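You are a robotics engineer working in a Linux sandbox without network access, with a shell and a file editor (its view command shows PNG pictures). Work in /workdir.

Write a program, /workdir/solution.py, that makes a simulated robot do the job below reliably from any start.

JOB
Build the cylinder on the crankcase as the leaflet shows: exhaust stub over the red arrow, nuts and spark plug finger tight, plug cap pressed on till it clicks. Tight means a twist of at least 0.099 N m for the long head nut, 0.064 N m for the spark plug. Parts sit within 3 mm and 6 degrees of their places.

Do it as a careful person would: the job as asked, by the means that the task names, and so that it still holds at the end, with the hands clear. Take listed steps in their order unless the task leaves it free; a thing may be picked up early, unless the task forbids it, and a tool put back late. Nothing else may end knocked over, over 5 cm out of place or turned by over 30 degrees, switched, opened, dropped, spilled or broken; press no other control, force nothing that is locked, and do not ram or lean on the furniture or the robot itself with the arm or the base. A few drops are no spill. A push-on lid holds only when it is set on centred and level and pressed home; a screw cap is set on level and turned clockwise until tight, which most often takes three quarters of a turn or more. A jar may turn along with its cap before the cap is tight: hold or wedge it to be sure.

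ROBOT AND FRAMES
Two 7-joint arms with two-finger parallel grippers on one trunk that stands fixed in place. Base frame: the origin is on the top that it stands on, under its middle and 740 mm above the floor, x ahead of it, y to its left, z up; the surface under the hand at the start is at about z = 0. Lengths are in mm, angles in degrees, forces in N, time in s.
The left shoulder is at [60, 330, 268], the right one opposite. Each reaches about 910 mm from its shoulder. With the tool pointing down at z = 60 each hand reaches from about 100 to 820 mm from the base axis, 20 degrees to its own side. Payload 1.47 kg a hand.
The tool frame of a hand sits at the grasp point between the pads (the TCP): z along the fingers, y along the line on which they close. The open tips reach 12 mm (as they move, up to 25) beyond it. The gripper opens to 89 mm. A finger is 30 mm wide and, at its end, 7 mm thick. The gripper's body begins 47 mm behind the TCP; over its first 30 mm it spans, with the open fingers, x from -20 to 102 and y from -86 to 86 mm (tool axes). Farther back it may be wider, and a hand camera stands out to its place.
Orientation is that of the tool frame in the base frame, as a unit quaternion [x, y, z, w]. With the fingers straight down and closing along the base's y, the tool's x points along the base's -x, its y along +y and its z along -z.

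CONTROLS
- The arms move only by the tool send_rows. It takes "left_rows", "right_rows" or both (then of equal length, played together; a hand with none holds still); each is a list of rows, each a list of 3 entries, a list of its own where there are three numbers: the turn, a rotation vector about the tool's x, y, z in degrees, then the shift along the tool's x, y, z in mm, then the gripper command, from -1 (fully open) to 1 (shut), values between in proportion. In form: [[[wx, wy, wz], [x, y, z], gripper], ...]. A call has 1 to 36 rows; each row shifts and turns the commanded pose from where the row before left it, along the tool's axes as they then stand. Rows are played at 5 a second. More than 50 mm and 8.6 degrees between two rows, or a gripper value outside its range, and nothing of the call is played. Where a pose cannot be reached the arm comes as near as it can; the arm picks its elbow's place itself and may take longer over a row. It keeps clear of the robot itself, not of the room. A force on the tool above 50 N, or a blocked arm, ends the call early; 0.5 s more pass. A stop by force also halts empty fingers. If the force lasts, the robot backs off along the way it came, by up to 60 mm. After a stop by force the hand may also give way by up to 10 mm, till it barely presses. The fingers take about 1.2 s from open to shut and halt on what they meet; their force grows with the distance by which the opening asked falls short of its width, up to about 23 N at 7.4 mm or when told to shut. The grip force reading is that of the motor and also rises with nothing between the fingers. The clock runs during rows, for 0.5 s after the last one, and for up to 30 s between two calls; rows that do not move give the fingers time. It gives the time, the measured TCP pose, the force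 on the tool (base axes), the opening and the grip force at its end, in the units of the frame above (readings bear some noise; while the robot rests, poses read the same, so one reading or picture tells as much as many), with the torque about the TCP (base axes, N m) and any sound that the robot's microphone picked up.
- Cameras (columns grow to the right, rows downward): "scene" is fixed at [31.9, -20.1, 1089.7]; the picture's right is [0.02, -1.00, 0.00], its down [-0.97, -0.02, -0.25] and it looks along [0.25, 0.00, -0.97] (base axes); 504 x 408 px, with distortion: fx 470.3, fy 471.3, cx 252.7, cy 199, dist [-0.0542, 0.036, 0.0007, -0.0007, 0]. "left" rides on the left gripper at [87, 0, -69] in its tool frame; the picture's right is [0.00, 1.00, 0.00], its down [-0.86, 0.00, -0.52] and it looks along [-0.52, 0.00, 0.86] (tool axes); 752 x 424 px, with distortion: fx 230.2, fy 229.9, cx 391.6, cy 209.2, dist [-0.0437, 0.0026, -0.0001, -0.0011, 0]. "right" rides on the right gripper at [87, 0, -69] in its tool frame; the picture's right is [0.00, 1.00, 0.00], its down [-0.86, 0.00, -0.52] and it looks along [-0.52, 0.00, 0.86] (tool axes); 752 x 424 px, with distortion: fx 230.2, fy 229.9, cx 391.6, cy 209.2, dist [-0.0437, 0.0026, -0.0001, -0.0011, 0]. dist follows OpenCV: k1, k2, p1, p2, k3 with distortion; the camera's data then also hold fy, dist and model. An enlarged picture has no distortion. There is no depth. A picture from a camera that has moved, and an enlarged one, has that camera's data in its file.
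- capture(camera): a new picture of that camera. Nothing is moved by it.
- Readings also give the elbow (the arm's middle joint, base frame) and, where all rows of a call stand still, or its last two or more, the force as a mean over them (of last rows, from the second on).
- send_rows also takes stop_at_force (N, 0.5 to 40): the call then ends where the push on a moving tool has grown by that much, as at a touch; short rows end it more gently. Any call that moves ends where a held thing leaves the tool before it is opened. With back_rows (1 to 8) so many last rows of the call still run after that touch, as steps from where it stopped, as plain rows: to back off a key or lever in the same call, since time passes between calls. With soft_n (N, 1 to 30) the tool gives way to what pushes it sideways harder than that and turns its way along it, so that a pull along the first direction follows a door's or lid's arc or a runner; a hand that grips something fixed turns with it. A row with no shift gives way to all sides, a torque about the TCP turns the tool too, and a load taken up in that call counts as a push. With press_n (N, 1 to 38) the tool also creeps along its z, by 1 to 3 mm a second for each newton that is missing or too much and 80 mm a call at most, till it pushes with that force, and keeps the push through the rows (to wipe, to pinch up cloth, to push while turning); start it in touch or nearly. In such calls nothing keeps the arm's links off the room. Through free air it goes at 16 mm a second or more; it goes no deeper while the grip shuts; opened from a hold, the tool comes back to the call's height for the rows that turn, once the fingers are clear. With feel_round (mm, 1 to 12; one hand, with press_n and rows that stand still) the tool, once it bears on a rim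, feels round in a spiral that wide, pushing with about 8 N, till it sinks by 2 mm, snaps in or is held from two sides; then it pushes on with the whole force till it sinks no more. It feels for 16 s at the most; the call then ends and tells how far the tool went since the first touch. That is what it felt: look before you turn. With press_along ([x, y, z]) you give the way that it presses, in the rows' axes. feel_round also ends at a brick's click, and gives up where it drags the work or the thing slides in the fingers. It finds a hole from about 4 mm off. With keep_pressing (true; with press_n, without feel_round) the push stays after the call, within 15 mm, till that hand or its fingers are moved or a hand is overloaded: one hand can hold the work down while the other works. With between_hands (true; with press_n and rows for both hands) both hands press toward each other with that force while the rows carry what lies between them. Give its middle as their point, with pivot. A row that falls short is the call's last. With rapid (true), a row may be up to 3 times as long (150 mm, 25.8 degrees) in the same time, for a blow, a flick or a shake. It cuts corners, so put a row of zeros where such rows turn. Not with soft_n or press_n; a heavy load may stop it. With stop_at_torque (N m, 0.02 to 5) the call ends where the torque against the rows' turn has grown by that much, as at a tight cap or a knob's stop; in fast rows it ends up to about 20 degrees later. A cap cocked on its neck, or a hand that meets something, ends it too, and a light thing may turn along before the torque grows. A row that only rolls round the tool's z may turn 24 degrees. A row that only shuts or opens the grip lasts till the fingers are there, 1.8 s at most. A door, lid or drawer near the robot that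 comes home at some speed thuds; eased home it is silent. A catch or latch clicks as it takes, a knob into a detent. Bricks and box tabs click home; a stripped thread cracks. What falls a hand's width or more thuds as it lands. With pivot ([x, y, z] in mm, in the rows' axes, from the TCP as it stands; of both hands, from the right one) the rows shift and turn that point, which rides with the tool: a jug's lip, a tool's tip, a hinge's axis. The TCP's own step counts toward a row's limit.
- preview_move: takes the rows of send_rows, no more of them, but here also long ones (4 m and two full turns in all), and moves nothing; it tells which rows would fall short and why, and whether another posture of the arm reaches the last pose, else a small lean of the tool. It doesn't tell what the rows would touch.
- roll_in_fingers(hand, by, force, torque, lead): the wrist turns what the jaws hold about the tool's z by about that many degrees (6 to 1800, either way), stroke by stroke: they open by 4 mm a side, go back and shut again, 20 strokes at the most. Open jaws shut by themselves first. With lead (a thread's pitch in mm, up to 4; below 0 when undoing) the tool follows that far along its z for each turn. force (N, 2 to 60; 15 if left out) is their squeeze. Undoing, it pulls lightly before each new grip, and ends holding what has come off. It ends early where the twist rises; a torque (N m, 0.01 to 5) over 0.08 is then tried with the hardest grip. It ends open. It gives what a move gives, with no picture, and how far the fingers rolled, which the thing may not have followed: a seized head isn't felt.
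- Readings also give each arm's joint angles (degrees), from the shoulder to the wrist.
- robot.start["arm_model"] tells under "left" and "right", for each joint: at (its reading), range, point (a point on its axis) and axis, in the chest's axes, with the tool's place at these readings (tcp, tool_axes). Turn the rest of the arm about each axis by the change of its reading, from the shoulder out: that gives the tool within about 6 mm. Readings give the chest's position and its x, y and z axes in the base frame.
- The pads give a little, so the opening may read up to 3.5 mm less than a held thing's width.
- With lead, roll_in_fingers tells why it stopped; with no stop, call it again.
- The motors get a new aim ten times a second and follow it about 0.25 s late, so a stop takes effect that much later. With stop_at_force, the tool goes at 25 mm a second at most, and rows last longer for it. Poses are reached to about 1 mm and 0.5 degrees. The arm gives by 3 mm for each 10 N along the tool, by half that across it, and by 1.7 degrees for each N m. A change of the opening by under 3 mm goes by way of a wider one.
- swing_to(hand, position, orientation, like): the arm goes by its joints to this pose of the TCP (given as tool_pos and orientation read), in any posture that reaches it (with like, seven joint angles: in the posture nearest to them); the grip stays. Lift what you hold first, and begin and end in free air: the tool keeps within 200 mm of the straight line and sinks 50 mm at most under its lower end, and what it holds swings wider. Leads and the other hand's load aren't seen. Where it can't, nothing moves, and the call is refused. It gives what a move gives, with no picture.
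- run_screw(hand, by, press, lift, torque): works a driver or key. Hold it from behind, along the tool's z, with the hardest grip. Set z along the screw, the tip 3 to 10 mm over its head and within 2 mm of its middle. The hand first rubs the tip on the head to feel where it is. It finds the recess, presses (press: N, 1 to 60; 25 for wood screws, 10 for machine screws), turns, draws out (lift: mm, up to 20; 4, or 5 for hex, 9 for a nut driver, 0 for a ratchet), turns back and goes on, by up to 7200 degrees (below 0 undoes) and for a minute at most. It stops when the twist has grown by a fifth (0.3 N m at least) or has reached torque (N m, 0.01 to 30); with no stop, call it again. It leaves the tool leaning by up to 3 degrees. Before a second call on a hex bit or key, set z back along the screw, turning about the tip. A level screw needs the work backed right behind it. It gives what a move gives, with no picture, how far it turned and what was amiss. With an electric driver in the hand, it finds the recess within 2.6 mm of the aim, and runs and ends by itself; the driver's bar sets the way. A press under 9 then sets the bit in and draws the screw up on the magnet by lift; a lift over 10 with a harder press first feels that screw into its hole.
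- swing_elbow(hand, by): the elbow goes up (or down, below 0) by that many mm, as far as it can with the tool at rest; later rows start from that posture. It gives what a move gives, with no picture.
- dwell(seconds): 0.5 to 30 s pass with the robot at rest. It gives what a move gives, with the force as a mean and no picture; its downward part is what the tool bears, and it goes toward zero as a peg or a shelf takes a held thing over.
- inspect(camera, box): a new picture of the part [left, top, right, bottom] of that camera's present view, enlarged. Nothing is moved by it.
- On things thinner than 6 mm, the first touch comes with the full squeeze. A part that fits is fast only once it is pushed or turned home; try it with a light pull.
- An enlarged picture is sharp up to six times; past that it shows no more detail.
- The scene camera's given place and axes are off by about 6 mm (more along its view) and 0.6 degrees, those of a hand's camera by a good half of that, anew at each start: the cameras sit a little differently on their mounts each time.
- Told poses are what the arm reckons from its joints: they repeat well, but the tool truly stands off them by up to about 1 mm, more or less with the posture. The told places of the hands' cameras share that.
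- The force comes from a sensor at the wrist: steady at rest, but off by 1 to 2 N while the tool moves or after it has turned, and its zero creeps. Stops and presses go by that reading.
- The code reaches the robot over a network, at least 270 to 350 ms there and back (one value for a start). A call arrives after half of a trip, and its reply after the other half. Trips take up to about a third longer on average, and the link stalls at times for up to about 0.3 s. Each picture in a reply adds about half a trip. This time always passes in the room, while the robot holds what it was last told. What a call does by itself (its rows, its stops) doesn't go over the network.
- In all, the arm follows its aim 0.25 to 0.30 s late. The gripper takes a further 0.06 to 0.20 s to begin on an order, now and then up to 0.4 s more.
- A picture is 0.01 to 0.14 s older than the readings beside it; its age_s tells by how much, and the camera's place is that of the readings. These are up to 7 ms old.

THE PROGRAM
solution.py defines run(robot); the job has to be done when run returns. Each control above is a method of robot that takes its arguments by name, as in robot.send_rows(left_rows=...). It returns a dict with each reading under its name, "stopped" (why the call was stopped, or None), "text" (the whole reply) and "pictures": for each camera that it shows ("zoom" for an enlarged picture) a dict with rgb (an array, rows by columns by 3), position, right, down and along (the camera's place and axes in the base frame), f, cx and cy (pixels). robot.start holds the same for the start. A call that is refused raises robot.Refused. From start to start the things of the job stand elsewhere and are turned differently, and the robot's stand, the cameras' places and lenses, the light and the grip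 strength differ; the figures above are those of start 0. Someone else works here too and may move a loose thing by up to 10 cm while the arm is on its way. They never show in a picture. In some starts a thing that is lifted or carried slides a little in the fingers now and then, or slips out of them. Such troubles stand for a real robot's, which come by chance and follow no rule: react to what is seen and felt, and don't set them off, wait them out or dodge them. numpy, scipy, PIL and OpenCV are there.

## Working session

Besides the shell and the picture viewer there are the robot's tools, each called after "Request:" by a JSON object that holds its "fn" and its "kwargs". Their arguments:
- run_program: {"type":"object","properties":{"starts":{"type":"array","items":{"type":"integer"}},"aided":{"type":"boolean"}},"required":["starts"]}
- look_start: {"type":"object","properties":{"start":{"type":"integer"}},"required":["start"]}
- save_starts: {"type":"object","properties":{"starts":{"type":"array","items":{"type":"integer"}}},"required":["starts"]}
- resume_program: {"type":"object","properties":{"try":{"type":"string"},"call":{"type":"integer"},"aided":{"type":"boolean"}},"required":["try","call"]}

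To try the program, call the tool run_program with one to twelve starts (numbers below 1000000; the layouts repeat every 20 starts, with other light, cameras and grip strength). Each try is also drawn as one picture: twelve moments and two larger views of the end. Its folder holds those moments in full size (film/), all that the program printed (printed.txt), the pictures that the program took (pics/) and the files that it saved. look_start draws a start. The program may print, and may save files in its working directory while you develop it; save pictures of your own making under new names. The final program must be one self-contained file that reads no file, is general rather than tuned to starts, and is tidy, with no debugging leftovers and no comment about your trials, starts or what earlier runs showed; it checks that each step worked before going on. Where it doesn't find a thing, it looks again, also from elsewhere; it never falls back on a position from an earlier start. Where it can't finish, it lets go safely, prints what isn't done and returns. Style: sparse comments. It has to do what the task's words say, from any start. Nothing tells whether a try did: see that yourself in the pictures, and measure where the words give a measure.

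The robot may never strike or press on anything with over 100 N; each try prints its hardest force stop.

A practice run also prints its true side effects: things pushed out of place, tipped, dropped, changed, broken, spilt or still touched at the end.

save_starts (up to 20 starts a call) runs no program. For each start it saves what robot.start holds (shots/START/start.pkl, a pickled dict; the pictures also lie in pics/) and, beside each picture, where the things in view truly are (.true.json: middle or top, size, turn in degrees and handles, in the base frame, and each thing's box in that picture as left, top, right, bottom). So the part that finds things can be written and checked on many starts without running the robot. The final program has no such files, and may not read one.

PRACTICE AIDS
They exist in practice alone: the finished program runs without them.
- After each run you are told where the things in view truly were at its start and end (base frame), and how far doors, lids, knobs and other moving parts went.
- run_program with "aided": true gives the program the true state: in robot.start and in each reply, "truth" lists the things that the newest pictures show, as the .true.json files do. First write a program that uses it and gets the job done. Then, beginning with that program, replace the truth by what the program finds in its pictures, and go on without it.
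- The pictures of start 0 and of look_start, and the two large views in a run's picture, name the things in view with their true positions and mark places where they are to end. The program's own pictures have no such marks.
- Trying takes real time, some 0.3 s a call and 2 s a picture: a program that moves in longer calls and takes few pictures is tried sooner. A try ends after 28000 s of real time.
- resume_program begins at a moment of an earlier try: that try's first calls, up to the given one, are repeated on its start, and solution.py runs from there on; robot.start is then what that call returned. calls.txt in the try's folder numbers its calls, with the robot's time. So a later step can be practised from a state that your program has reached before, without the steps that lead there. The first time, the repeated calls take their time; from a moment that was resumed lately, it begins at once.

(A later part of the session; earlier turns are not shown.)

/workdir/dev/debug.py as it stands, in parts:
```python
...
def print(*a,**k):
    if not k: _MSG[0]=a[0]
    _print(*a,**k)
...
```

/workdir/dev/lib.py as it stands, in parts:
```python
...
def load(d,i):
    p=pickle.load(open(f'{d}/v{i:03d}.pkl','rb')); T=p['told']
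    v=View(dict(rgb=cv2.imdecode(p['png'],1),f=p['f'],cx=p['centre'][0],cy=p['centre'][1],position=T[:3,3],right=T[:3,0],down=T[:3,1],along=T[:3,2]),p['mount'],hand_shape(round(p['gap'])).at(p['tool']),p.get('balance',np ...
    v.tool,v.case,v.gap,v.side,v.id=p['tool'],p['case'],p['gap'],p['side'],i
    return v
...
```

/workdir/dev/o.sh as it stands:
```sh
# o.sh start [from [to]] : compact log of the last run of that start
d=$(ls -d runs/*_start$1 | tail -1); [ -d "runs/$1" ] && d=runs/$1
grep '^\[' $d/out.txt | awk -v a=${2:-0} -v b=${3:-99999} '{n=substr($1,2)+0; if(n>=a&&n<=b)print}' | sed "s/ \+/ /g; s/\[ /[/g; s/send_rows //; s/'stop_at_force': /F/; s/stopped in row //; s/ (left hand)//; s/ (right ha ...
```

Request:
{"fn": "run_program", "kwargs": {"starts": [181,182,183,184,185,186,188,190,192,194,195,198], "aided": true}}

```text
start 181: the program ran to its end; ended at 384 s after 151 calls; force stops 0; side effects: none; picture: runs/025_start181/film.png
truly, at the start (base frame, mm): green base gasket middle [283.0, 245.0, 18.0], turned -90.0 degrees; black cylinder barrel middle [441.0, 55.0, 43.0], turned 90.0 degrees; copper head gasket middle [410.0, 245.0, 18.0], turned -90.0 degrees; cylinder head middle [201.0, 124.0, 21.0], turned 117.0 degrees; hollow dowel middle [261.0, -423.0, 17.0], turned -162.0 degrees; hollow dowel middle [346.0, -235.0, 17.0], turned -34.0 degrees; head washer middle [260.0, -190.0, 18.0], turned -90.0 degrees; head washer middle [260.0, -245.0, 18.0], turned -90.0 degrees; head washer middle [260.0, -300.0, 18.0], turned -90.0 degrees; head washer middle [260.0, -355.0, 18.0], turned -90.0 degrees; long head nut middle [290.0, -255.0, 20.0], turned 167.0 degrees; long head nut middle [437.0, -243.0,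 20.0], turned 124.0 degrees; long head nut middle [302.0, -165.0, 20.0], turned -81.0 degrees; long head nut middle [222.0, -204.0, 20.0], turned 114.0 degrees; spark plug middle [501.0, -301.0, 32.0], turned 160.0 degrees; red plug cap middle [453.0, -131.0, 38.0], turned 8.0 degrees
truly, at the end (base frame, mm): green base gasket middle [558.0, -440.0, 1.0], turned -89.0 degrees; black cylinder barrel middle [441.0, 55.0, 43.0], turned 90.0 degrees; copper head gasket middle [410.0, 245.0, 18.0], turned -90.0 degrees; cylinder head middle [201.0, 124.0, 21.0], turned 117.0 degrees; hollow dowel middle [261.0, -423.0, 17.0], turned -162.0 degrees; hollow dowel middle [346.0, -235.0, 17.0], turned -34.0 degrees; head washer middle [260.0, -190.0, 18.0], turned -90.0 degrees; head washer middle [260.0, -245.0, 18.0], turned -90.0 degrees; head washer middle [260.0, -300.0, 18.0], turned -90.0 degrees; head washer middle [260.0, -355.0, 18.0], turned -90.0 degrees; long head nut middle [290.0, -255.0, 20.0], turned 167.0 degrees; long head nut middle [437.0, -243.0, 20.0], turned 124.0 degrees; long head nut middle [302.0, -165.0, 20.0], turned -81.0 degrees; long head nut middle [222.0, -204.0, 20.0], turned 114.0 degrees; spark plug middle [501.0, -301.0, 32.0], turned 160.0 degrees; red plug cap middle [453.0, -131.0, 38.0], turned 8.0 degrees
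base gasket 0 (-25,) 1.5 37 OK
the base gasket is not where it was seen
the base gasket is not where it was seen
base gasket 0 (25,) 1.5 37 FAILED
the base gasket is not where it was seen
the base gasket is not where it was seen
base gasket 0 (25,) 1.5 39 FAILED

start 182: the program ran to its end; ended at 494 s after 174 calls; force stops 0; side effects: none; picture: runs/025_start182/film.png
truly, at the start (base frame, mm): green base gasket middle [283.0, 295.0, 18.0], turned -90.0 degrees; black cylinder barrel middle [409.0, 160.0, 43.0], turned -90.0 degrees; copper head gasket middle [410.0, 295.0, 18.0], turned -90.0 degrees; cylinder head middle [237.0, 174.0, 22.0], turned 131.0 degrees; hollow dowel middle [224.0, -338.0, 17.0], turned -136.0 degrees; hollow dowel middle [273.0, -103.0, 17.0], turned -151.0 degrees; head washer middle [260.0, -140.0, 18.0], turned -90.0 degrees; head washer middle [260.0, -195.0, 18.0], turned -90.0 degrees; head washer middle [260.0, -250.0, 18.0], turned -90.0 degrees; head washer middle [260.0, -305.0, 18.0], turned -90.0 degrees; long head nut middle [356.0, -187.0, 20.0], turned 125.0 degrees; long head nut middle [473.0, -233.0, 20.0], turned 65.0 degrees; long head nut middle [177.0, -336.0, 10.0], turned 8.0 degrees; spark plug middle [413.0, -88.0, 42.0], turned 57.0 degrees; red plug cap middle [241.0, -382.0, 38.0], turned -178.0 degrees; cylinder leaflet middle [610.0, -13.0, 133.0], turned -92.0 degrees
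truly, at the end (base frame, mm): green base gasket middle [283.0, 295.0, 18.0], turned -90.0 degrees; black cylinder barrel middle [409.0, 160.0, 43.0], turned -90.0 degrees; copper head gasket middle [410.0, 295.0, 18.0], turned -90.0 degrees; cylinder head middle [237.0, 174.0, 22.0], turned 131.0 degrees; hollow dowel middle [224.0, -338.0, 17.0], turned -136.0 degrees; hollow dowel middle [273.0, -103.0, 17.0], turned -151.0 degrees; head washer middle [260.0, -140.0, 18.0], turned -90.0 degrees; head washer middle [262.0, -196.0, 18.0], turned 157.0 degrees; head washer middle [260.0, -250.0, 18.0], turned -90.0 degrees; head washer middle [260.0, -305.0, 18.0], turned -90.0 degrees; long head nut middle [356.0, -187.0, 20.0], turned 125.0 degrees; long head nut middle [473.0, -233.0, 20.0], turned 65.0 degrees; long head nut middle [177.0, -336.0, 10.0], turned 8.0 degrees; spark plug middle [413.0, -88.0, 42.0], turned 57.0 degrees; red plug cap middle [241.0, -382.0, 38.0], turned -178.0 degrees; crankcase stand middle [300.0, -10.0, 93.0], turned -90.0 degrees
the fingers missed the washer
the left arm did not get there (stopped in row 3 (left hand): the held thing left the tool; the commanded pose is now the measured one)
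washer 10 (35,) 1.5 10 FAILED
the fingers missed the washer
washer 10 (27,) 1.5 10 OK
the fingers missed the washer
the fingers missed the washer
washer 0 (20,) 1.5 10 FAILED
washer 0 (35,) 1.5 10 OK

start 183: the program ran to its end; ended at 649 s after 236 calls; force stops 0; side effects: none; picture: runs/025_start183/film.png
truly, at the start (base frame, mm): green base gasket middle [283.0, 395.0, 18.0], turned -90.0 degrees; black cylinder barrel middle [409.0, 260.0, 43.0], turned -90.0 degrees; copper head gasket middle [410.0, 395.0, 18.0], turned -90.0 degrees; cylinder head middle [201.0, 249.0, 21.0], turned -115.0 degrees; hollow dowel middle [359.0, -11.0, 17.0], turned 50.0 degrees; hollow dowel middle [299.0, -144.0, 17.0], turned -46.0 degrees; head washer middle [260.0, -40.0, 18.0], turned -90.0 degrees; head washer middle [260.0, -95.0, 18.0], turned -90.0 degrees; head washer middle [260.0, -150.0, 18.0], turned -90.0 degrees; head washer middle [260.0, -205.0, 18.0], turned -90.0 degrees; long head nut middle [338.0, -269.0, 20.0], turned -109.0 degrees; long head nut middle [180.0, 164.0, 10.0], turned 56.0 degrees; long head nut middle [470.0, 67.0, 20.0], turned -131.0 degrees; long head nut middle [402.0, -319.0, 7.0], turned 76.0 degrees; spark plug middle [213.0, -66.0, 42.0], turned -105.0 degrees; red plug cap middle [290.0, -263.0, 38.0], turned -79.0 degrees
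truly, at the end (base frame, mm): green base gasket middle [283.0, 395.0, 18.0], turned -90.0 degrees; black cylinder barrel middle [409.0, 260.0, 43.0], turned -90.0 degrees; copper head gasket middle [410.0, 395.0, 18.0], turned -90.0 degrees; cylinder head middle [201.0, 249.0, 21.0], turned -115.0 degrees; hollow dowel middle [359.0, -11.0, 17.0], turned 50.0 degrees; hollow dowel middle [299.0, -144.0, 17.0], turned -46.0 degrees; head washer middle [261.0, -40.0, 18.0], turned -50.0 degrees; head washer middle [260.0, -95.0, 18.0], turned -90.0 degrees; head washer middle [260.0, -150.0, 18.0], turned -90.0 degrees; head washer middle [260.0, -205.0, 18.0], turned -90.0 degrees; long head nut middle [338.0, -269.0, 20.0], turned -109.0 degrees; long head nut middle [180.0, 164.0, 10.0], turned 56.0 degrees; long head nut middle [470.0, 67.0, 20.0], turned -131.0 degrees; long head nut middle [402.0, -319.0, 7.0], turned 76.0 degrees; spark plug middle [553.0, 301.0, 32.0], turned -29.0 degrees; red plug cap middle [290.0, -263.0, 38.0], turned -79.0 degrees
the left arm did not get there (stopped in row 3 (left hand): the held thing left the tool; the commanded pose is now the measured one)
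washer 10 (27,) 1.5 10 OK
the fingers missed the washer
washer 10 (35,) 1.5 10 OK
the fingers missed the washer
the fingers missed the washer
washer 0 (27,) 2.5 10 FAILED
the fingers missed the washer
washer 0 (35,) 2.5 8 OK

start 184: the program ran to its end; ended at 367 s after 140 calls; force stops 0; side effects: te washer is still touched; picture: runs/025_start184/film.png
truly, at the start (base frame, mm): green base gasket middle [283.0, 395.0, 18.0], turned -90.0 degrees; black cylinder barrel middle [409.0, 276.0, 43.0], turned 47.0 degrees; copper head gasket middle [410.0, 395.0, 18.0], turned -90.0 degrees; cylinder head middle [248.0, 275.0, 22.0], turned -100.0 degrees; hollow dowel middle [351.0, -136.0, 17.0], turned -59.0 degrees; hollow dowel middle [172.0, -22.0, 7.0], turned -8.0 degrees; head washer middle [260.0, -40.0, 18.0], turned -90.0 degrees; head washer middle [260.0, -95.0, 18.0], turned -90.0 degrees; head washer middle [260.0, -150.0, 18.0], turned -90.0 degrees; head washer middle [260.0, -205.0, 18.0], turned -90.0 degrees; long head nut middle [437.0, 132.0, 20.0], turned -112.0 degrees; long head nut middle [382.0, -33.0, 20.0], turned 76.0 degrees; long head nut middle [381.0, -192.0, 20.0], turned 28.0 degrees; long head nut middle [432.0, -17.0, 20.0], turned 104.0 degrees; spark plug middle [419.0, -98.0, 42.0], turned -147.0 degrees; red plug cap middle [424.0, -273.0, 38.0], turned -168.0 degrees
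truly, at the end (base frame, mm): green base gasket middle [283.0, 395.0, 18.0], turned -90.0 degrees; black cylinder barrel middle [409.0, 276.0, 43.0], turned 47.0 degrees; copper head gasket middle [410.0, 395.0, 18.0], turned -90.0 degrees; cylinder head middle [248.0, 275.0, 22.0], turned -100.0 degrees; hollow dowel middle [351.0, -136.0, 17.0], turned -59.0 degrees; hollow dowel middle [172.0, -22.0, 7.0], turned -8.0 degrees; head washer middle [260.0, -40.0, 18.0], turned -90.0 degrees; head washer middle [260.0, -95.0, 18.0], turned -90.0 degrees; head washer middle [260.0, -150.0, 18.0], turned -90.0 degrees; head washer middle [436.0, -83.0, 194.0], turned -58.0 degrees; long head nut middle [437.0, 132.0, 20.0], turned -112.0 degrees; long head nut middle [382.0, -33.0, 20.0], turned 76.0 degrees; long head nut middle [381.0, -192.0, 20.0], turned 28.0 degrees; long head nut middle [432.0, -17.0, 20.0], turned 104.0 degrees; spark plug middle [419.0, -98.0, 42.0], turned -147.0 degrees; red plug cap middle [424.0, -273.0, 38.0], turned -168.0 degrees
washer 10 (35,) 1.5 10 OK
the fingers missed the washer
washer 10 (20,) 1.5 10 OK
the left arm did not get there (out of reach)
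DEV ABORT Trouble('the left arm did not get there (out of reach)')

start 185: the program ran to its end; ended at 310 s after 110 calls; force stops 0; side effects: none; picture: runs/025_start185/film.png
truly, at the start (base frame, mm): green base gasket middle [233.0, 295.0, 18.0], turned -90.0 degrees; black cylinder barrel middle [351.0, 176.0, 43.0], turned 103.0 degrees; copper head gasket middle [360.0, 295.0, 18.0], turned -90.0 degrees; cylinder head middle [204.0, 182.0, 22.0], turned 71.0 degrees; hollow dowel middle [408.0, -34.0, 17.0], turned 9.0 degrees; head washer middle [210.0, -140.0, 18.0], turned -90.0 degrees; head washer middle [210.0, -195.0, 18.0], turned -90.0 degrees; head washer middle [210.0, -250.0, 18.0], turned -90.0 degrees; head washer middle [210.0, -305.0, 18.0], turned -90.0 degrees; long head nut middle [274.0, -248.0, 20.0], turned -114.0 degrees; long head nut middle [229.0, -399.0, 20.0], turned 123.0 degrees; long head nut middle [304.0, -200.0, 20.0], turned 174.0 degrees; long head nut middle [342.0, 12.0, 20.0], turned -179.0 degrees; spark plug middle [117.0, -199.0, 32.0], turned 99.0 degrees; red plug cap middle [425.0, -295.0, 38.0], turned -11.0 degrees; cylinder leaflet middle [568.0, -26.0, 133.0], turned -87.0 degrees
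truly, at the end (base frame, mm): green base gasket middle [233.0, 295.0, 18.0], turned -90.0 degrees; black cylinder barrel middle [351.0, 176.0, 43.0], turned 103.0 degrees; copper head gasket middle [360.0, 295.0, 18.0], turned -90.0 degrees; cylinder head middle [204.0, 182.0, 22.0], turned 71.0 degrees; hollow dowel middle [408.0, -34.0, 17.0], turned 9.0 degrees; hollow dowel middle [295.0, -130.0, 17.0], turned -71.0 degrees; head washer middle [210.0, -140.0, 18.0], turned -90.0 degrees; head washer middle [209.0, -187.0, 15.0], turned -90.0 degrees; head washer middle [210.0, -250.0, 18.0], turned -90.0 degrees; head washer middle [210.0, -305.0, 18.0], turned -90.0 degrees; long head nut middle [274.0, -248.0, 20.0], turned -114.0 degrees; long head nut middle [229.0, -399.0, 20.0], turned 123.0 degrees; long head nut middle [304.0, -200.0, 20.0], turned 174.0 degrees; long head nut middle [342.0, 12.0, 20.0], turned -179.0 degrees; spark plug middle [399.0, -101.0, 42.0], turned 120.0 degrees; red plug cap middle [425.0, -295.0, 38.0], turned -11.0 degrees
no hand can get at the washer
no hand can get at the washer
washer 17 (35,) 1.5 10 FAILED
no hand can get at the washer
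no hand can get at the washer
washer 17 (35,) 1.5 10 FAILED
no hand can get at the washer
no hand can get at the washer
washer 17 (35,) 1.5 10 FAILED

start 186: the program ran to its end; ended at 518 s after 210 calls; force stops 0; side effects: none; picture: runs/025_start186/film.png
truly, at the start (base frame, mm): green base gasket middle [283.0, 345.0, 18.0], turned -90.0 degrees; black cylinder barrel middle [433.0, 58.0, 43.0], turned -178.0 degrees; copper head gasket middle [410.0, 345.0, 18.0], turned -90.0 degrees; cylinder head middle [203.0, 192.0, 21.0], turned -61.0 degrees; hollow dowel middle [164.0, -206.0, 7.0], turned -4.0 degrees; hollow dowel middle [179.0, 30.0, 7.0], turned -66.0 degrees; head washer middle [260.0, -90.0, 18.0], turned -90.0 degrees; head washer middle [260.0, -145.0, 18.0], turned -90.0 degrees; head washer middle [260.0, -200.0, 18.0], turned -90.0 degrees; head washer middle [260.0, -255.0, 18.0], turned -90.0 degrees; long head nut middle [223.0, -221.0, 20.0], turned 166.0 degrees; long head nut middle [392.0, -311.0, 20.0], turned 84.0 degrees; long head nut middle [334.0, -264.0, 20.0], turned -177.0 degrees; long head nut middle [435.0, -274.0, 20.0], turned -110.0 degrees; spark plug middle [451.0, -83.0, 42.0], turned -67.0 degrees; red plug cap middle [464.0, -165.0, 38.0], turned -61.0 degrees
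truly, at the end (base frame, mm): green base gasket middle [283.0, 345.0, 18.0], turned -90.0 degrees; black cylinder barrel middle [433.0, 58.0, 43.0], turned -178.0 degrees; copper head gasket middle [410.0, 345.0, 18.0], turned -90.0 degrees; cylinder head middle [203.0, 192.0, 21.0], turned -61.0 degrees; hollow dowel middle [164.0, -206.0, 7.0], turned -4.0 degrees; hollow dowel middle [179.0, 30.0, 7.0], turned -66.0 degrees; head washer middle [260.0, -90.0, 18.0], turned -90.0 degrees; head washer middle [260.0, -145.0, 18.0], turned -90.0 degrees; head washer middle [259.0, -200.0, 18.0], turned 109.0 degrees; head washer middle [260.0, -255.0, 18.0], turned -90.0 degrees; long head nut middle [223.0, -221.0, 20.0], turned 166.0 degrees; long head nut middle [392.0, -311.0, 20.0], turned 84.0 degrees; long head nut middle [334.0, -264.0, 20.0], turned -177.0 degrees; long head nut middle [435.0, -274.0, 20.0], turned -110.0 degrees; spark plug middle [451.0, -83.0, 42.0], turned -67.0 degrees; red plug cap middle [464.0, -165.0, 38.0], turned -61.0 degrees
washer 17 (35,) 1.5 10 OK
the left arm did not get there (stopped in row 11 (left hand): the held thing left the tool; the commanded pose is now the measured one)
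washer 17 (35,) 1.5 10 OK
washer 10 (35,) 1.5 10 OK

start 188: the program ran to its end; ended at 429 s after 174 calls; force stops 0; side effects: none; picture: runs/025_start188/film.png
truly, at the start (base frame, mm): green base gasket middle [233.0, 295.0, 18.0], turned -90.0 degrees; black cylinder barrel middle [359.0, 160.0, 43.0], turned -90.0 degrees; copper head gasket middle [360.0, 295.0, 18.0], turned -90.0 degrees; cylinder head middle [199.0, 182.0, 22.0], turned 69.0 degrees; hollow dowel middle [130.0, -126.0, 7.0], turned -21.0 degrees; hollow dowel middle [444.0, 59.0, 7.0], turned -173.0 degrees; head washer middle [210.0, -140.0, 18.0], turned -90.0 degrees; head washer middle [210.0, -195.0, 18.0], turned -90.0 degrees; head washer middle [210.0, -250.0, 18.0], turned -90.0 degrees; head washer middle [210.0, -305.0, 18.0], turned -90.0 degrees; long head nut middle [124.0, 7.0, 10.0], turned 168.0 degrees; long head nut middle [273.0, -415.0, 10.0], turned -22.0 degrees; long head nut middle [330.0, -182.0, 20.0], turned 92.0 degrees; long head nut middle [428.0, -46.0, 20.0], turned 48.0 degrees; spark plug middle [381.0, 16.0, 42.0], turned 50.0 degrees; red plug cap middle [305.0, -117.0, 38.0], turned -178.0 degrees
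truly, at the end (base frame, mm): green base gasket middle [510.0, -292.0, 1.0], turned 87.0 degrees; black cylinder barrel middle [359.0, 160.0, 43.0], turned -90.0 degrees; copper head gasket middle [360.0, 295.0, 18.0], turned -90.0 degrees; cylinder head middle [199.0, 182.0, 22.0], turned 69.0 degrees; hollow dowel middle [130.0, -126.0, 7.0], turned -21.0 degrees; hollow dowel middle [444.0, 59.0, 7.0], turned -173.0 degrees; head washer middle [210.0, -140.0, 18.0], turned -90.0 degrees; head washer middle [210.0, -195.0, 18.0], turned -90.0 degrees; head washer middle [210.0, -250.0, 18.0], turned -90.0 degrees; head washer middle [210.0, -305.0, 18.0], turned -90.0 degrees; long head nut middle [124.0, 7.0, 10.0], turned 168.0 degrees; long head nut middle [273.0, -415.0, 10.0], turned -22.0 degrees; long head nut middle [330.0, -182.0, 20.0], turned 92.0 degrees; long head nut middle [428.0, -46.0, 20.0], turned 48.0 degrees; spark plug middle [381.0, 16.0, 42.0], turned 50.0 degrees; red plug cap middle [305.0, -117.0, 38.0], turned -178.0 degrees
base gasket 0 (25,) 1.5 37 OK
the base gasket is not where it was seen
base gasket 0 (25,) 1.5 35 OK
the base gasket is not where it was seen
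the base gasket is not where it was seen
base gasket 0 (15,) 1.5 37 FAILED

start 190: the program ran to its end; ended at 335 s after 137 calls; force stops 0; side effects: none; picture: runs/025_start190/film.png
truly, at the start (base frame, mm): green base gasket middle [283.0, 345.0, 18.0], turned -90.0 degrees; black cylinder barrel middle [403.0, 190.0, 43.0], turned 21.0 degrees; copper head gasket middle [410.0, 345.0, 18.0], turned -90.0 degrees; cylinder head middle [273.0, 180.0, 22.0], turned 91.0 degrees; hollow dowel middle [196.0, -101.0, 7.0], turned -35.0 degrees; hollow dowel middle [470.0, -130.0, 17.0], turned 1.0 degrees; head washer middle [260.0, -90.0, 18.0], turned -90.0 degrees; head washer middle [260.0, -145.0, 18.0], turned -90.0 degrees; head washer middle [260.0, -200.0, 18.0], turned -90.0 degrees; head washer middle [260.0, -255.0, 18.0], turned -90.0 degrees; long head nut middle [338.0, -287.0, 20.0], turned 164.0 degrees; long head nut middle [403.0, -131.0, 20.0], turned 167.0 degrees; long head nut middle [438.0, -227.0, 20.0], turned 92.0 degrees; long head nut middle [187.0, -248.0, 10.0], turned 126.0 degrees; spark plug middle [428.0, 45.0, 42.0], turned -128.0 degrees; red plug cap middle [200.0, -287.0, 28.0], turned 45.0 degrees
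truly, at the end (base frame, mm): green base gasket middle [283.0, 345.0, 18.0], turned -90.0 degrees; black cylinder barrel middle [403.0, 190.0, 43.0], turned 21.0 degrees; copper head gasket middle [409.0, 345.0, 18.0], turned -89.0 degrees; cylinder head middle [273.0, 180.0, 22.0], turned 91.0 degrees; hollow dowel middle [196.0, -101.0, 7.0], turned -35.0 degrees; hollow dowel middle [470.0, -130.0, 17.0], turned 1.0 degrees; head washer middle [260.0, -90.0, 18.0], turned -90.0 degrees; head washer middle [260.0, -145.0, 18.0], turned -90.0 degrees; head washer middle [260.0, -200.0, 18.0], turned -90.0 degrees; head washer middle [260.0, -255.0, 18.0], turned -90.0 degrees; long head nut middle [338.0, -287.0, 20.0], turned 164.0 degrees; long head nut middle [403.0, -131.0, 20.0], turned 167.0 degrees; long head nut middle [438.0, -227.0, 20.0], turned 92.0 degrees; long head nut middle [187.0, -248.0, 10.0], turned 126.0 degrees; spark plug middle [428.0, 45.0, 42.0], turned -128.0 degrees; red plug cap middle [200.0, -287.0, 28.0], turned 45.0 degrees
the head gasket is not where it was seen
the head gasket is not where it was seen
head gasket 10 (25,) 1.5 33 FAILED
head gasket 10 (-25,) 1.5 33 OK
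head gasket 0 (25,) 1.5 35 OK

start 192: the program ran to its end; ended at 293 s after 124 calls; force stops 0; side effects: none; picture: runs/025_start192/film.png
truly, at the start (base frame, mm): green base gasket middle [233.0, 295.0, 18.0], turned -90.0 degrees; black cylinder barrel middle [359.0, 160.0, 43.0], turned -90.0 degrees; copper head gasket middle [360.0, 295.0, 18.0], turned -90.0 degrees; cylinder head middle [122.0, 131.0, 18.0], turned -66.0 degrees; hollow dowel middle [418.0, -28.0, 17.0], turned 158.0 degrees; hollow dowel middle [386.0, -93.0, 17.0], turned 17.0 degrees; head washer middle [210.0, -140.0, 18.0], turned -90.0 degrees; head washer middle [210.0, -195.0, 18.0], turned -90.0 degrees; head washer middle [210.0, -250.0, 18.0], turned -90.0 degrees; head washer middle [210.0, -305.0, 18.0], turned -90.0 degrees; long head nut middle [178.0, -113.0, 20.0], turned 7.0 degrees; long head nut middle [129.0, -121.0, 10.0], turned 105.0 degrees; long head nut middle [371.0, -180.0, 20.0], turned -144.0 degrees; long head nut middle [177.0, -150.0, 20.0], turned 95.0 degrees; spark plug middle [442.0, -294.0, 32.0], turned 149.0 degrees; red plug cap middle [239.0, -357.0, 38.0], turned -171.0 degrees
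truly, at the end (base frame, mm): green base gasket middle [233.0, 295.0, 18.0], turned -90.0 degrees; black cylinder barrel middle [359.0, 160.0, 43.0], turned -90.0 degrees; copper head gasket middle [360.0, 297.0, 18.0], turned 90.0 degrees; cylinder head middle [122.0, 131.0, 18.0], turned -66.0 degrees; hollow dowel middle [418.0, -28.0, 17.0], turned 158.0 degrees; hollow dowel middle [386.0, -93.0, 17.0], turned 17.0 degrees; head washer middle [210.0, -140.0, 18.0], turned -90.0 degrees; head washer middle [210.0, -195.0, 18.0], turned -90.0 degrees; head washer middle [210.0, -250.0, 18.0], turned -90.0 degrees; head washer middle [210.0, -305.0, 18.0], turned -90.0 degrees; long head nut middle [178.0, -113.0, 20.0], turned 7.0 degrees; long head nut middle [129.0, -121.0, 10.0], turned 105.0 degrees; long head nut middle [371.0, -180.0, 20.0], turned -144.0 degrees; long head nut middle [177.0, -150.0, 20.0], turned 95.0 degrees; spark plug middle [442.0, -294.0, 32.0], turned 149.0 degrees; red plug cap middle [239.0, -357.0, 38.0], turned -171.0 degrees
head gasket 10 (25,) 1.5 33 OK
head gasket 10 (25,) 1.5 31 OK
head gasket 0 (15,) 1.5 31 OK

start 194: the program ran to its end; ended at 333 s after 141 calls; force stops 0; side effects: none; picture: runs/025_start194/film.png
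truly, at the start (base frame, mm): green base gasket middle [283.0, 295.0, 18.0], turned -90.0 degrees; black cylinder barrel middle [447.0, 5.0, 43.0], turned -174.0 degrees; copper head gasket middle [410.0, 295.0, 18.0], turned -90.0 degrees; cylinder head middle [346.0, 145.0, 22.0], turned 137.0 degrees; hollow dowel middle [461.0, -200.0, 17.0], turned 80.0 degrees; hollow dowel middle [417.0, -238.0, 17.0], turned -55.0 degrees; head washer middle [260.0, -140.0, 18.0], turned -90.0 degrees; head washer middle [260.0, -195.0, 18.0], turned -90.0 degrees; head washer middle [260.0, -250.0, 18.0], turned -90.0 degrees; head washer middle [260.0, -305.0, 18.0], turned -90.0 degrees; long head nut middle [448.0, -111.0, 20.0], turned -108.0 degrees; long head nut middle [352.0, -347.0, 20.0], turned -163.0 degrees; long head nut middle [226.0, -225.0, 20.0], turned -17.0 degrees; long head nut middle [193.0, -150.0, 10.0], turned 76.0 degrees; spark plug middle [200.0, -266.0, 32.0], turned -91.0 degrees; red plug cap middle [164.0, -75.0, 28.0], turned -154.0 degrees
truly, at the end (base frame, mm): green base gasket middle [283.0, 295.0, 18.0], turned -90.0 degrees; black cylinder barrel middle [447.0, 5.0, 43.0], turned -174.0 degrees; copper head gasket middle [368.0, 310.0, 15.0], turned -89.0 degrees; cylinder head middle [346.0, 145.0, 22.0], turned 137.0 degrees; hollow dowel middle [461.0, -200.0, 17.0], turned 80.0 degrees; hollow dowel middle [417.0, -238.0, 17.0], turned -55.0 degrees; head washer middle [260.0, -140.0, 18.0], turned -90.0 degrees; head washer middle [260.0, -195.0, 18.0], turned -90.0 degrees; head washer middle [260.0, -250.0, 18.0], turned -90.0 degrees; head washer middle [260.0, -305.0, 18.0], turned -90.0 degrees; long head nut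 middle [448.0, -111.0, 20.0], turned -108.0 degrees; long head nut middle [352.0, -347.0, 20.0], turned -163.0 degrees; long head nut middle [226.0, -225.0, 20.0], turned -17.0 degrees; long head nut middle [193.0, -150.0, 10.0], turned 76.0 degrees; spark plug middle [200.0, -266.0, 32.0], turned -91.0 degrees; red plug cap middle [164.0, -75.0, 28.0], turned -154.0 degrees
the head gasket is not where it was seen
the head gasket is not where it was seen
head gasket 10 (-25,) 1.5 33 FAILED
head gasket 10 (25,) 1.5 33 OK
the head gasket is not where it was seen
the head gasket is not where it was seen
head gasket 0 (25,) 1.5 37 FAILED

start 195: the program ran to its end; ended at 322 s after 139 calls; force stops 0; side effects: none; picture: runs/025_start195/film.png
truly, at the start (base frame, mm): green base gasket middle [283.0, 345.0, 18.0], turned -90.0 degrees; black cylinder barrel middle [422.0, 200.0, 43.0], turned 139.0 degrees; copper head gasket middle [410.0, 345.0, 18.0], turned -90.0 degrees; cylinder head middle [218.0, 214.0, 22.0], turned 63.0 degrees; hollow dowel middle [166.0, -240.0, 7.0], turned -110.0 degrees; hollow dowel middle [415.0, -357.0, 7.0], turned -102.0 degrees; head washer middle [260.0, -90.0, 18.0], turned -90.0 degrees; head washer middle [260.0, -145.0, 18.0], turned -90.0 degrees; head washer middle [260.0, -200.0, 18.0], turned -90.0 degrees; head washer middle [260.0, -255.0, 18.0], turned -90.0 degrees; long head nut middle [163.0, 58.0, 10.0], turned 165.0 degrees; long head nut middle [448.0, 90.0, 20.0], turned 110.0 degrees; long head nut middle [334.0, -267.0, 20.0], turned 46.0 degrees; long head nut middle [466.0, -184.0, 20.0], turned -60.0 degrees; spark plug middle [357.0, -135.0, 42.0], turned 164.0 degrees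; red plug cap middle [342.0, -339.0, 38.0], turned -31.0 degrees
truly, at the end (base frame, mm): green base gasket middle [283.0, 345.0, 18.0], turned -90.0 degrees; black cylinder barrel middle [422.0, 200.0, 43.0], turned 139.0 degrees; copper head gasket middle [408.0, 345.0, 18.0], turned -180.0 degrees; cylinder head middle [218.0, 214.0, 22.0], turned 63.0 degrees; hollow dowel middle [166.0, -240.0, 7.0], turned -110.0 degrees; hollow dowel middle [415.0, -357.0, 7.0], turned -102.0 degrees; head washer middle [260.0, -90.0, 18.0], turned -90.0 degrees; head washer middle [260.0, -145.0, 18.0], turned -90.0 degrees; head washer middle [260.0, -200.0, 18.0], turned -90.0 degrees; head washer middle [260.0, -255.0, 18.0], turned -90.0 degrees; long head nut middle [163.0, 58.0, 10.0], turned 165.0 degrees; long head nut middle [448.0, 90.0, 20.0], turned 110.0 degrees; long head nut middle [334.0, -267.0, 20.0], turned 46.0 degrees; long head nut middle [466.0, -184.0, 20.0], turned -60.0 degrees; spark plug middle [357.0, -135.0, 42.0], turned 164.0 degrees; red plug cap middle [342.0, -339.0, 38.0], turned -31.0 degrees
the head gasket is not where it was seen
the head gasket is not where it was seen
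head gasket 0 (25,) 1.5 33 FAILED
head gasket 10 (15,) 1.5 33 OK
head gasket 10 (25,) 2.5 33 OK

start 198: the program ran to its end; ended at 427 s after 175 calls; force stops 0; side effects: none; picture: runs/025_start198/film.png
truly, at the start (base frame, mm): green base gasket middle [283.0, 345.0, 18.0], turned -90.0 degrees; black cylinder barrel middle [409.0, 210.0, 43.0], turned -90.0 degrees; copper head gasket middle [410.0, 345.0, 18.0], turned -90.0 degrees; cylinder head middle [202.0, 205.0, 21.0], turned -52.0 degrees; hollow dowel middle [450.0, 68.0, 17.0], turned 117.0 degrees; hollow dowel middle [177.0, 51.0, 7.0], turned 126.0 degrees; head washer middle [260.0, -90.0, 18.0], turned -90.0 degrees; head washer middle [260.0, -145.0, 18.0], turned -90.0 degrees; head washer middle [260.0, -200.0, 18.0], turned -90.0 degrees; head washer middle [260.0, -255.0, 18.0], turned -90.0 degrees; long head nut middle [419.0, -34.0, 20.0], turned -8.0 degrees; long head nut middle [172.0, -189.0, 10.0], turned -147.0 degrees; long head nut middle [314.0, -111.0, 20.0], turned 146.0 degrees; long head nut middle [424.0, -232.0, 20.0], turned 158.0 degrees; spark plug middle [441.0, -171.0, 42.0], turned -155.0 degrees; red plug cap middle [447.0, 12.0, 38.0], turned 80.0 degrees
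truly, at the end (base frame, mm): green base gasket middle [223.0, 335.0, 13.0], turned 90.0 degrees; black cylinder barrel middle [409.0, 210.0, 43.0], turned -90.0 degrees; copper head gasket middle [410.0, 345.0, 18.0], turned -90.0 degrees; cylinder head middle [555.0, 339.0, 12.0], turned 30.0 degrees; hollow dowel middle [450.0, 68.0, 17.0], turned 117.0 degrees; hollow dowel middle [177.0, 51.0, 7.0], turned 126.0 degrees; head washer middle [260.0, -90.0, 18.0], turned -90.0 degrees; head washer middle [260.0, -145.0, 18.0], turned -90.0 degrees; head washer middle [260.0, -200.0, 18.0], turned -90.0 degrees; head washer middle [260.0, -255.0, 18.0], turned -90.0 degrees; long head nut middle [419.0, -34.0, 20.0], turned -8.0 degrees; long head nut middle [172.0, -189.0, 10.0], turned -147.0 degrees; long head nut middle [314.0, -111.0, 20.0], turned 146.0 degrees; long head nut middle [424.0, -232.0, 20.0], turned 158.0 degrees; spark plug middle [441.0, -171.0, 42.0], turned -155.0 degrees; red plug cap middle [447.0, 12.0, 38.0], turned 80.0 degrees
base gasket 0 (25,) 1.5 37 OK
the base gasket is not where it was seen
the base gasket is not where it was seen
base gasket 0 (-25,) 1.5 37 FAILED
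the base gasket is not where it was seen
no hand can get at the base gasket
base gasket 0 (25,) 1.5 40 FAILED
```

```bash
cd /workdir && grep -h -B3 -A3 "SHORT" runs/025_start184/out.txt | cut -c1-330 | tail -22; echo; grep -c settle runs/025_start*/out.txt | tr '\n' ' '; grep -h "SHORT\|leant" runs/025_start*/out.txt | cut -c1-200; echo; W=170 sh dev/o.sh 185 50 | grep -v "scan v" | head -24;  W=170 sh dev/o.sh 186 50 140 | grep -v "scan v" | head -44
```

```text
[135 356s]   > send_rows {'stop_at_force': 3} ['stopped in row 4 (left hand): touch'] [558.2, 365.7, 29.3] [-0.9, 0.6, 1.2] 28.3
[138 361s]  grasped 14.4 [0.1 0.  0.5] [ 133.5  -30.5 -145.2  102.1    7.1   65.7 -122.3]
[139 366s]   > send_rows {} ['left hand out of reach, approached as far as the arm can: row 19 (row 19: joint 1 at its end (1 is at the shoulder); short by 41.0 mm and 5.0 degrees)'] [431.3, -84.1, 224.2] [0.1, -0.3, 0.2] 14.4
[139 366s]   SHORT [ 257.1 -204.5  117.5] y165 t153.0 az165 at [431.3 -84.1 224.2] y-173 t159.3 az-174 [175.6 -63.9 -91.5  75.4 -43.8  99.1 -98.3] ["left joints allow a turn about the tool's z of: [80.0, -270.0]"]
[139 366s] RECOVER the left arm did not get there (out of reach) [431.3 -84.1 224.2] y-173 t159.3 az-174 14.4 [175.6 -63.9 -91.5  75.4 -43.8  99.1 -98.3]
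[140 367s]   > send_rows {} ['left hand out of reach, approached as far as the arm can: row 3 (row 3: joint 1 at its end (1 is at the shoulder); short by 38.0 mm and 4.0 degrees)'] [431.2, -84.6, 223.1] [0.0, -0.2, 0.2] 14.4
[140 367s]   SHORT [ 257.1 -204.5  117.5] y165 t153.0 az165 at [431.2 -84.6 223.1] y-172 t159.2 az-174 [175.5 -65.3 -90.   75.5 -45.2  99.6 -97.5] ["left joints allow a turn about the tool's z of: [80.0, -270.0]"]
[140 367s] id not get there ({self.reply["stopped"] or "out of reach"})')
<run_path>.Trouble: the left arm did not get there (out of reach)


runs/025_start181/out.txt:10 runs/025_start182/out.txt:1 runs/025_start183/out.txt:1 runs/025_start184/out.txt:2 runs/025_start185/out.txt:0 runs/025_start186/out.txt:9 runs/025_start188/out.txt:10 runs/025_start190/out.txt:0 runs/025_start192/out.txt:0 runs/025_start194/out.txt:0 runs/025_start195/out.txt:0 runs/025_start198/out.txt:0 [139 366s]   SHORT [ 257.1 -204.5  117.5] y165 t153.0 az165 at [431.3 -84.1 224.2] y-173 t159.3 az-174 [175.6 -63.9 -91.5  75.4 -43.8  99.1 -98.3] ["left joints allow a turn about the tool's z of: [80
[140 367s]   SHORT [ 257.1 -204.5  117.5] y165 t153.0 az165 at [431.2 -84.6 223.1] y-172 t159.2 az-174 [175.5 -65.3 -90.   75.5 -45.2  99.6 -97.5] ["left joints allow a turn about the tool's z of: [80

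[53 117s] dropped at [209.5 -187.8 17. ]
[74 168s] rec washer v28 [14. -82. 11.1] 0.03 [3.7 -79.2 0. ] T[206.3 -60.8 17.2] y0 t0
[74 168s] rec washer v28 [44. -70. 11.1] 0.05 [27.8 -68.5 -0. ] T[182.2 -71.5 17.2] y0 t0
[74 168s] rec washer v28 [30. -76. 11.1] 0.0 None
[81 185s] rec washer v30 [202. -188. 11.1] 1.0 [206.4 -188.7 10.8] y4 t32.8 az-25 T[2.3 1.9 3.5] y0 t37
[81 185s] plan left fit 25.34 [116.9 -200.1 56.9] y-68 open 28 -> [399.6 -101. 66.9] y-45
[86 207s] plan left fit 11.35 [116.9 -200.1 56.9] y-68 open 28 -> [399.6 -99.5 66.9] y-45
[88 214s] rec spark plug v31 [116.9 -200.1 32. ] 0.67 [116.9 -198.2 0. ] y69 t0.0 T[0.1 -0.8 -0. ] y-171 t0
[89 214s] plan left fit 11.09 [116.9 -198.2 56.9] y-66 open 28 -> [399.6 -99.5 66.9] y-45
[93 228s] grasped 12.0 [-0.1 0. 0.9] [54.9 22. 31.6 111.6 -14.8 50.1 27.6]
[97 239s] put down [399.6 -99.5 10. ] y90 t0.0 [33.7 22.9 19.9 107.4 -9.5 51.1 12.8]
[98 239s] plan left fit 26.94 [144. -164.1 28.9] y-0 open 24 -> [294.6 -129.4 38.8] y-0
[100 252s] rec dowel v32 [144. -164.1 7. ] 0.71 [143.8 -162.6 0. ] T[0.2 -0.4 -0. ] y19 t0
[101 252s] plan left fit 19.16 [143.8 -162.6 28.9] y0 open 24 -> [294.6 -129.4 38.8] y-0
[105 264s] grasped 10.7 [0.6 0. 0.6] [58.6 14.8 22.6 119.7 -7.4 46.6 85.4]
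[109 275s] put down [294.6 -129.4 9.9] [47. 17.2 17. 115.7 -6.5 47.7 67.3]
[109 275s] RECOVER no hand can get at the washer [293.9 -130.2 114.2] y-0 t179.6 19.9 [47. 17.2 17. 115.7 -6.5 47.7 67.3]
[109 275s] RECOVER no hand can get at the washer [293.9 -130.2 114.2] y-0 t179.6 19.9 [47. 17.2 17. 115.7 -6.5 47.7 67.3]
[109 275s] == washer 17 (35) 1.5 10
[109 275s] RECOVER no hand can get at the washer [293.9 -130.2 114.2] y-0 t179.6 19.9 [47. 17.2 17. 115.7 -6.5 47.7 67.3]
[109 275s] RECOVER no hand can get at the washer [293.9 -130.2 114.2] y-0 t179.6 19.9 [47. 17.2 17. 115.7 -6.5 47.7 67.3]
[109 275s] == washer 17 (35) 1.5 10
[109 275s] RECOVER no hand can get at the washer [293.9 -130.2 114.2] y-0 t179.6 19.9 [47. 17.2 17. 115.7 -6.5 47.7 67.3]
[109 275s] RECOVER no hand can get at the washer [293.9 -130.2 114.2] y-0 t179.6 19.9 [47. 17.2 17. 115.7 -6.5 47.7 67.3]
[51 115s] grasped 16.1 [-0.5 0. 0.6] [48.9 27.1 23.5 102.8 -13. 52.6 78.1]
[51 115s] == washer 17 (35) 1.5 10
[55 123s] dropped at [259.5 -205.2 17. ]
[64 143s] rec washer v27 [28. 62. 11.1] 0.09 [-6.4 71. 0. ] T[266.4 -161. 17.2] y0 t0
[75 167s] rec washer v31 [510. 338. 11.1] 0.21 [514.1 336.6 0. ] T[-254.1 -426.6 17.2] y0 t0
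[76 167s] rec washer v32 [514. 264. 11.1] 0.0 None
[77 167s] rec washer v33 [512. 300. 11.1] 0.0 None
[80 175s] rec washer v35 [576. 90. 11.1] 0.17 [577.6 90.5 0. ] T[-317.6 -180.5 17.2] y0 t0
[80 175s] rec washer v35 [578. 66. 11.1] 0.14 [570.3 65.8 -1.6] y0 t10.1 T[-310.4 -155.7 18.8] y0 t0
[81 175s] rec washer v36 [520. 210. 11.1] 0.19 [522.9 208.5 -2.4] y-1 t11.4 T[-263.1 -298.6 19.6] y0 t0
[81 175s] rec washer v35 [528. 110. 11.1] 0.21 [530.2 108.3 -0. ] T[-270.2 -198.3 17.2] y0 t0
[81 175s] rec washer v36 [522. 172. 11.1] 0.25 [525.5 178.4 -2.9] y0 t11.0 T[-265.5 -268.5 20.1] y0 t0
[82 175s] rec washer v37 [584. -32. 11.1] 0.14 [585.6 -29.7 25.4] y-1 t10.1 T[-325.7 -60.4 -8.1] y0 t0
[82 175s] rec washer v37 [536. 20. 11.1] 0.24 [536.9 22.6 -10.2] y-2 t28.8 az-106 T[-276.8 -112.2 27.5] y0 t0
[82 175s] rec washer v37 [534. -16. 11.1] 0.08 [540.6 -24.4 0. ] T[-280.6 -65.6 17.2] y0 t0
[89 193s] rec washer v39 [254. -210. 11.1] 1.0 [257.1 -210.5 12.6] y0 t25.9 az-90 T[-0.1 -0.1 0.6] y1 t26
[89 193s] plan left stand 125.35 [257.2 -221.5 36. ] y-90 t175.9 open 22 -> [259.9 -198.8 43.8] y-30 t150.0 az-30
[93 212s] plan left stand 111.36 [257.2 -221.5 36. ] y-90 t175.9 open 22 -> [259.1 -199.7 43.8] y-30 t150.0 az-30
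[95 226s] > dwell {} [settle] [-260.3 -447.1 539.9] [-0.4 -0.9 0.3] 88.8
[96 226s] rec washer v40 [257.1 -210.9 13.4] 1.0 [257.2 -211.5 14.6] y0 t28.6 az-92 T[-0.2 0.9 -1.3] y1 t26
[96 226s] plan left stand 96.88 [256.8 -217.2 38.6] y-90 t170.5 open 22 -> [265.9 -199.9 41.9] y180 t142.0 az180
[98 237s] > dwell {} [settle] [-260.2 -447.0 539.8] [-0.1 -0.7 0.3] 88.8
[100 242s] > dwell {} [settle] [-260.2 -447.0 539.9] [-0.2 -0.6 0.3] 88.8
[102 246s] > dwell {} [settle] [-260.2 -447.0 539.8] [0.0 -0.6 0.4] 88.8
[104 249s] > dwell {} [settle] [-260.2 -447.0 539.8] [-0.3 -0.6 0.3] 88.8
[106 253s] > dwell {} [settle] [-260.2 -447.0 539.8] [0.0 -0.4 0.3] 88.8
[106 253s] grasped 16.1 [0.2 0. 0.1] [48.6 21.9 22.4 112.6 -9.3 38. -14.8]
[108 257s] > dwell {} [settle] [-260.2 -447.0 539.8] [-0.2 -0.3 0.2] 88.8
[110 261s] > dwell {} [settle] [-260.1 -447.0 539.8] [-0.1 -0.6 0.3] 88.8
[111 263s] > swing_elbow {} [by 28 [41.0 43.7 22.2 79.7 17.5 79.7 -126.3]] [263.3 -198.6 116.8] [0.1 -1.0 -0.1] 16.1
[112 267s] > {F3} [16: touch] [262.2 -198.2 42.2] [0.1 -0.3 0.7] 16.1
[114 271s] put down [259.5 -199.9 18. ] y-90 t0.0 [39.5 50.2 22.4 68.3 14.2 85.9 -126.8]
[114 271s] plan left fit 14.05 [259.5 -199.9 38. ] y165 open 28 -> [270.9 69.1 185. ] y180
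[117 276s] rec washer v41 [259.5 -199.9 17.8] 1.0 [255.6 -198.6 17. ] y-90 t0.0 T[0.4 0.6 0.2] y-89 t0
[117 276s] plan left fit 10.3 [255.6 -198.6 38. ] y180 open 28 -> [270.9 69.1 185. ] y-165
[122 288s] grasped 16.1 [0.7 0. 0.7] [56.1 25.7 15.4 103.4 -8.3 51.9 -105.3]
[123 288s] hold v42 [91. 91.] [0.4 -0.3 0. ] [0. -0. -0.] 16.1 T[0.4 0.1 0.3] y-88 t1
[123 288s] == washer 17 (35) 1.5 10
[127 297s] dropped at [259.5 -194.4 17. ]
[136 317s] rec washer v45 [28. 62. 11.1] 0.09 [-7.4 71.6 0. ] T[267.4 -161.6 17.2] y0 t0
```

```bash
cd /workdir && for s in 181 188 182 184; do echo "## $s"; W=190 sh dev/o.sh $s | grep -v "scan v" | grep -B4 -A1 -m2 settle; done; sed -n 85,100p runs/025_start186/calls.txt; grep -n "^\[9[0-6] " runs/025_start186/out.txt | cut -c1-200
```

```text
## 181
[39 82s] rec base gasket v21 [282.2 245.2 17.5] 1.0 [282.8 242.9 17. ] T[0.2 2.1 0.5] y0 t0
[39 82s] plan right fit 15.89 [282.8 242.9 27.9] y90 open 88.8 -> [299.7 -62. 82.9] y90
[43 92s] grasped 79.9 [-0.4 0. 0.5] [53. 36.8 20. 88.9 -14. 56.6 -13. ]
[43 92s] == base gasket 0 (-25) 1.5 37
[45 102s] > dwell {} [settle] [544.8 -430.6 111.9] [-0.3 -0.1 -0.6] 79.9
[47 105s] > dwell {} [settle] [544.8 -430.6 111.9] [0.0 -0.2 -0.7] 79.9
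[48 106s] > {} [heard: thud] [544.8 -430.6 111.9] [-0.2 -0.1 -0.5] 88.7
## 188
[55 119s] rec base gasket v27 [504. -300.5 0.5] 1.0 [504.6 -299.9 0. ] T[-0.6 -1.1 0.5] y0 t0
[55 119s] plan right scoop 86.73 [507.6 -301.6 29.7] y-30 t155.0 az-30 open 24 -> [236.3 298.7 47.7] y60 t155.0 az60
[58 128s] > {F3} [4: touch] [508.1 -301.2 29.2] [-0.2 -0.2 0.2] 24.0
[61 134s] grasped 36.3 [0.3 0. -0.6] [-28.1 -9.2 37.2 152.2 -34.9 18.4 71.4]
[63 143s] > dwell {} [settle] [233.9 297.7 114.9] [0.2 -0.5 -0.5] 36.3
[66 151s] put down [234.6 295.8 18. ] y90 t0.0 [40. 31.5 39. 109.4 -54.2 29.7 54.9]
[67 151s] plan right fit 23.19 [234.6 295.8 27.9] y90 open 88.8 -> [251. -9.3 82.9] y90
[69 157s] > swing_elbow {} [by 32 [59.2 44.8 22.5 76.8 -18.1 62.0 -5.6]] [232.3 294.7 98.3] [0.0 0.7 -0.3] 88.8
[70 157s] rec base gasket v28 [234.6 295.8 17.5] 1.0 [233.1 294.7 17. ] y90 t0.0 T[-1.1 -0.7 0.5] y90 t0
[71 157s] plan right fit 22.22 [233.1 294.7 27.9] y90 open 88.8 -> [251. -9.3 82.9] y90
[76 169s] > dwell {} [settle] [231.2 294.2 97.6] [0.0 0.3 0.2] 80.1
[76 169s] grasped 80.1 [-0.1 0. -0. ] [59.2 44.6 22.5 77.3 -18.2 61.7 -5.5]
## 182
[39 75s] rec dowel v22 [272. -104. 19.8] 0.67 [271.3 -104.2 10. ] T[1.7 1.2 -0. ] y-61 t0
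[39 75s] rec dowel v18 [224. -338. 19.8] 0.79 [221.8 -339.3 10. ] T[2.2 1.3 0. ] y-46 t0
[39 75s] plan left fit 24.79 [258. -196.2 38. ] y-0 open 28 -> [270.4 19.7 185. ] y15
[43 94s] plan left fit 10.78 [258. -196.2 38. ] y-0 open 28 -> [270.4 19.7 185. ] y15
[45 102s] > dwell {} [settle] [-259.7 -447.1 540.1] [0.0 0.5 0.3] 88.8
[46 102s] rec washer v23 [258. -196.2 17.8] 1.0 [259.1 -194.2 17. ] T[0.9 -0.8 0.2] y0 t0
## 184
[58 136s] rec washer v26 [568.3 398. 0.8] 1.0 [569. 398.2 0. ] T[-1. 0.8 0.2] y0 t0
[58 136s] plan left scoop 81.49 [567.1 398.8 29.1] y-15 t145.0 az-15 open 28 -> [259.3 -203. 47.1] y-105 t145.0 az-105
[61 149s] > {F3} [4: touch] [565.6 398.4 29.1] [-0.5 -0.4 0.5] 28.3
[64 154s] grasped 14.4 [0.8 0. 0.7] [42.3 0.5 -50.2 144.5 79.7 13.3 -98.4]
[69 166s] > dwell {} [settle] [-260.0 -446.9 539.5] [-0.2 -0.2 -0.1] 88.7
[70 170s] > {F3} [15: touch] [261.3 -202.7 46.8] [-0.1 0.2 0.7] 14.8
--
[128 325s] plan left scoop 84.84 [559. 364.7 29.1] y-105 t153.0 az-105 open 28 -> [256.8 -204.4 47.1] y165 t153.0 az165
[130 340s] > swing_elbow {} [by 170 [139.3 -28.6 -152.7 102.0 11.4 66.7 -125.5]] [567.3 402.1 117.6] [-0.2 0.0 -0.1] 28.3
[131 340s] rec washer v39 [559.5 366.6 0.8] 1.0 [559.8 366.8 0. ] T[0.2 1.2 0.2] y100 t0
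[131 340s] plan left scoop 81.42 [559.3 364.9 29.1] y-105 t153.0 az-105 open 28 -> [256.8 -204.4 47.1] y165 t153.0 az165
[134 354s] > dwell {} [settle] [-260.1 -446.9 539.5] [0.3 0.1 0.5] 88.7
[135 356s] > {F3} [4: touch] [558.2 365.7 29.3] [-0.9 0.6 1.2] 28.3
85 187.2 s swing_to
86 189.9 s swing_to
87 193.2 s send_rows
88 193.6 s inspect
89 194.1 s inspect
90 203.2 s swing_to
91 206.4 s swing_to
92 209.4 s swing_to
93 212.1 s swing_to
94 224.7 s send_rows
95 226.2 s dwell
96 226.6 s inspect
97 235.9 s send_rows
98 237.4 s dwell
99 240.9 s send_rows
100 242.4 s dwell
60:[93 212s]  plan left stand 111.36 [ 257.2 -221.5   36. ] y-90 t175.9 open 22 -> [ 259.1 -199.7   43.8] y-30 t150.0 az-30 6.3s
61:[95 226s]   > dwell {} ['settle'] [-260.3, -447.1, 539.9] [-0.4, -0.9, 0.3] 88.8
62:[96 226s]  rec washer v40 [ 257.1 -210.9   13.4] 1.0 [ 257.2 -211.5   14.6] y0 t28.6 az-92 TRUE d[-0.2  0.9 -1.3] y1 t26 0.1s
63:[96 226s]  plan left stand 96.88 [ 256.8 -217.2   38.6] y-90 t170.5 open 22 -> [ 265.9 -199.9   41.9] y180 t142.0 az180 6.8s
```

```bash
cd /workdir && cat dev/drift.py; python3 dev/drift.py 025 2>&1 | tail -20; python3 - <<'E'
import pickle
s=pickle.load(open('/workdir/shots/1/start.pkl','rb'))
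print(s['left_orientation'],s['left_tool_pos'],s['pictures']['left']['right'],s['pictures']['left']['position'])
E
grep -h "dropped" runs/025_start181/out.txt | head -1
```

```text
import pickle,glob,sys,numpy as np
np.set_printoptions(precision=1,suppress=True,linewidth=200)
for d in sorted(glob.glob(f'runs/{sys.argv[1]}_*')):
    prev=None; out=[]
    for f in sorted(glob.glob(d+'/v*.pkl')):
        v=pickle.load(open(f,'rb'))
        for t in v['truth'] or []:
            if 'barrel' in t['name'] and t['centre'][2]==106:
                p=np.r_[t['centre'],t['yaw']] if 'centre' in t else None
                if p is None: continue
                if prev is None or abs(p-prev).max()>0.5: out.append((v['call'],p)); prev=p
                break
    print(d,out)
runs/025_start181 []
runs/025_start182 []
runs/025_start183 []
runs/025_start184 []
runs/025_start185 []
runs/025_start186 []
runs/025_start188 []
runs/025_start190 []
runs/025_start192 []
runs/025_start194 []
runs/025_start195 []
runs/025_start198 []
[0.0, 1.0, 0.0, 0.0] [386.3, 64.2, 313.9] [ 8.e-04  1.e+00 -1.e-04] [299.2  64.4 384.1]
[49 108s] dropped at [ 547.8 -429.9    0. ]
```

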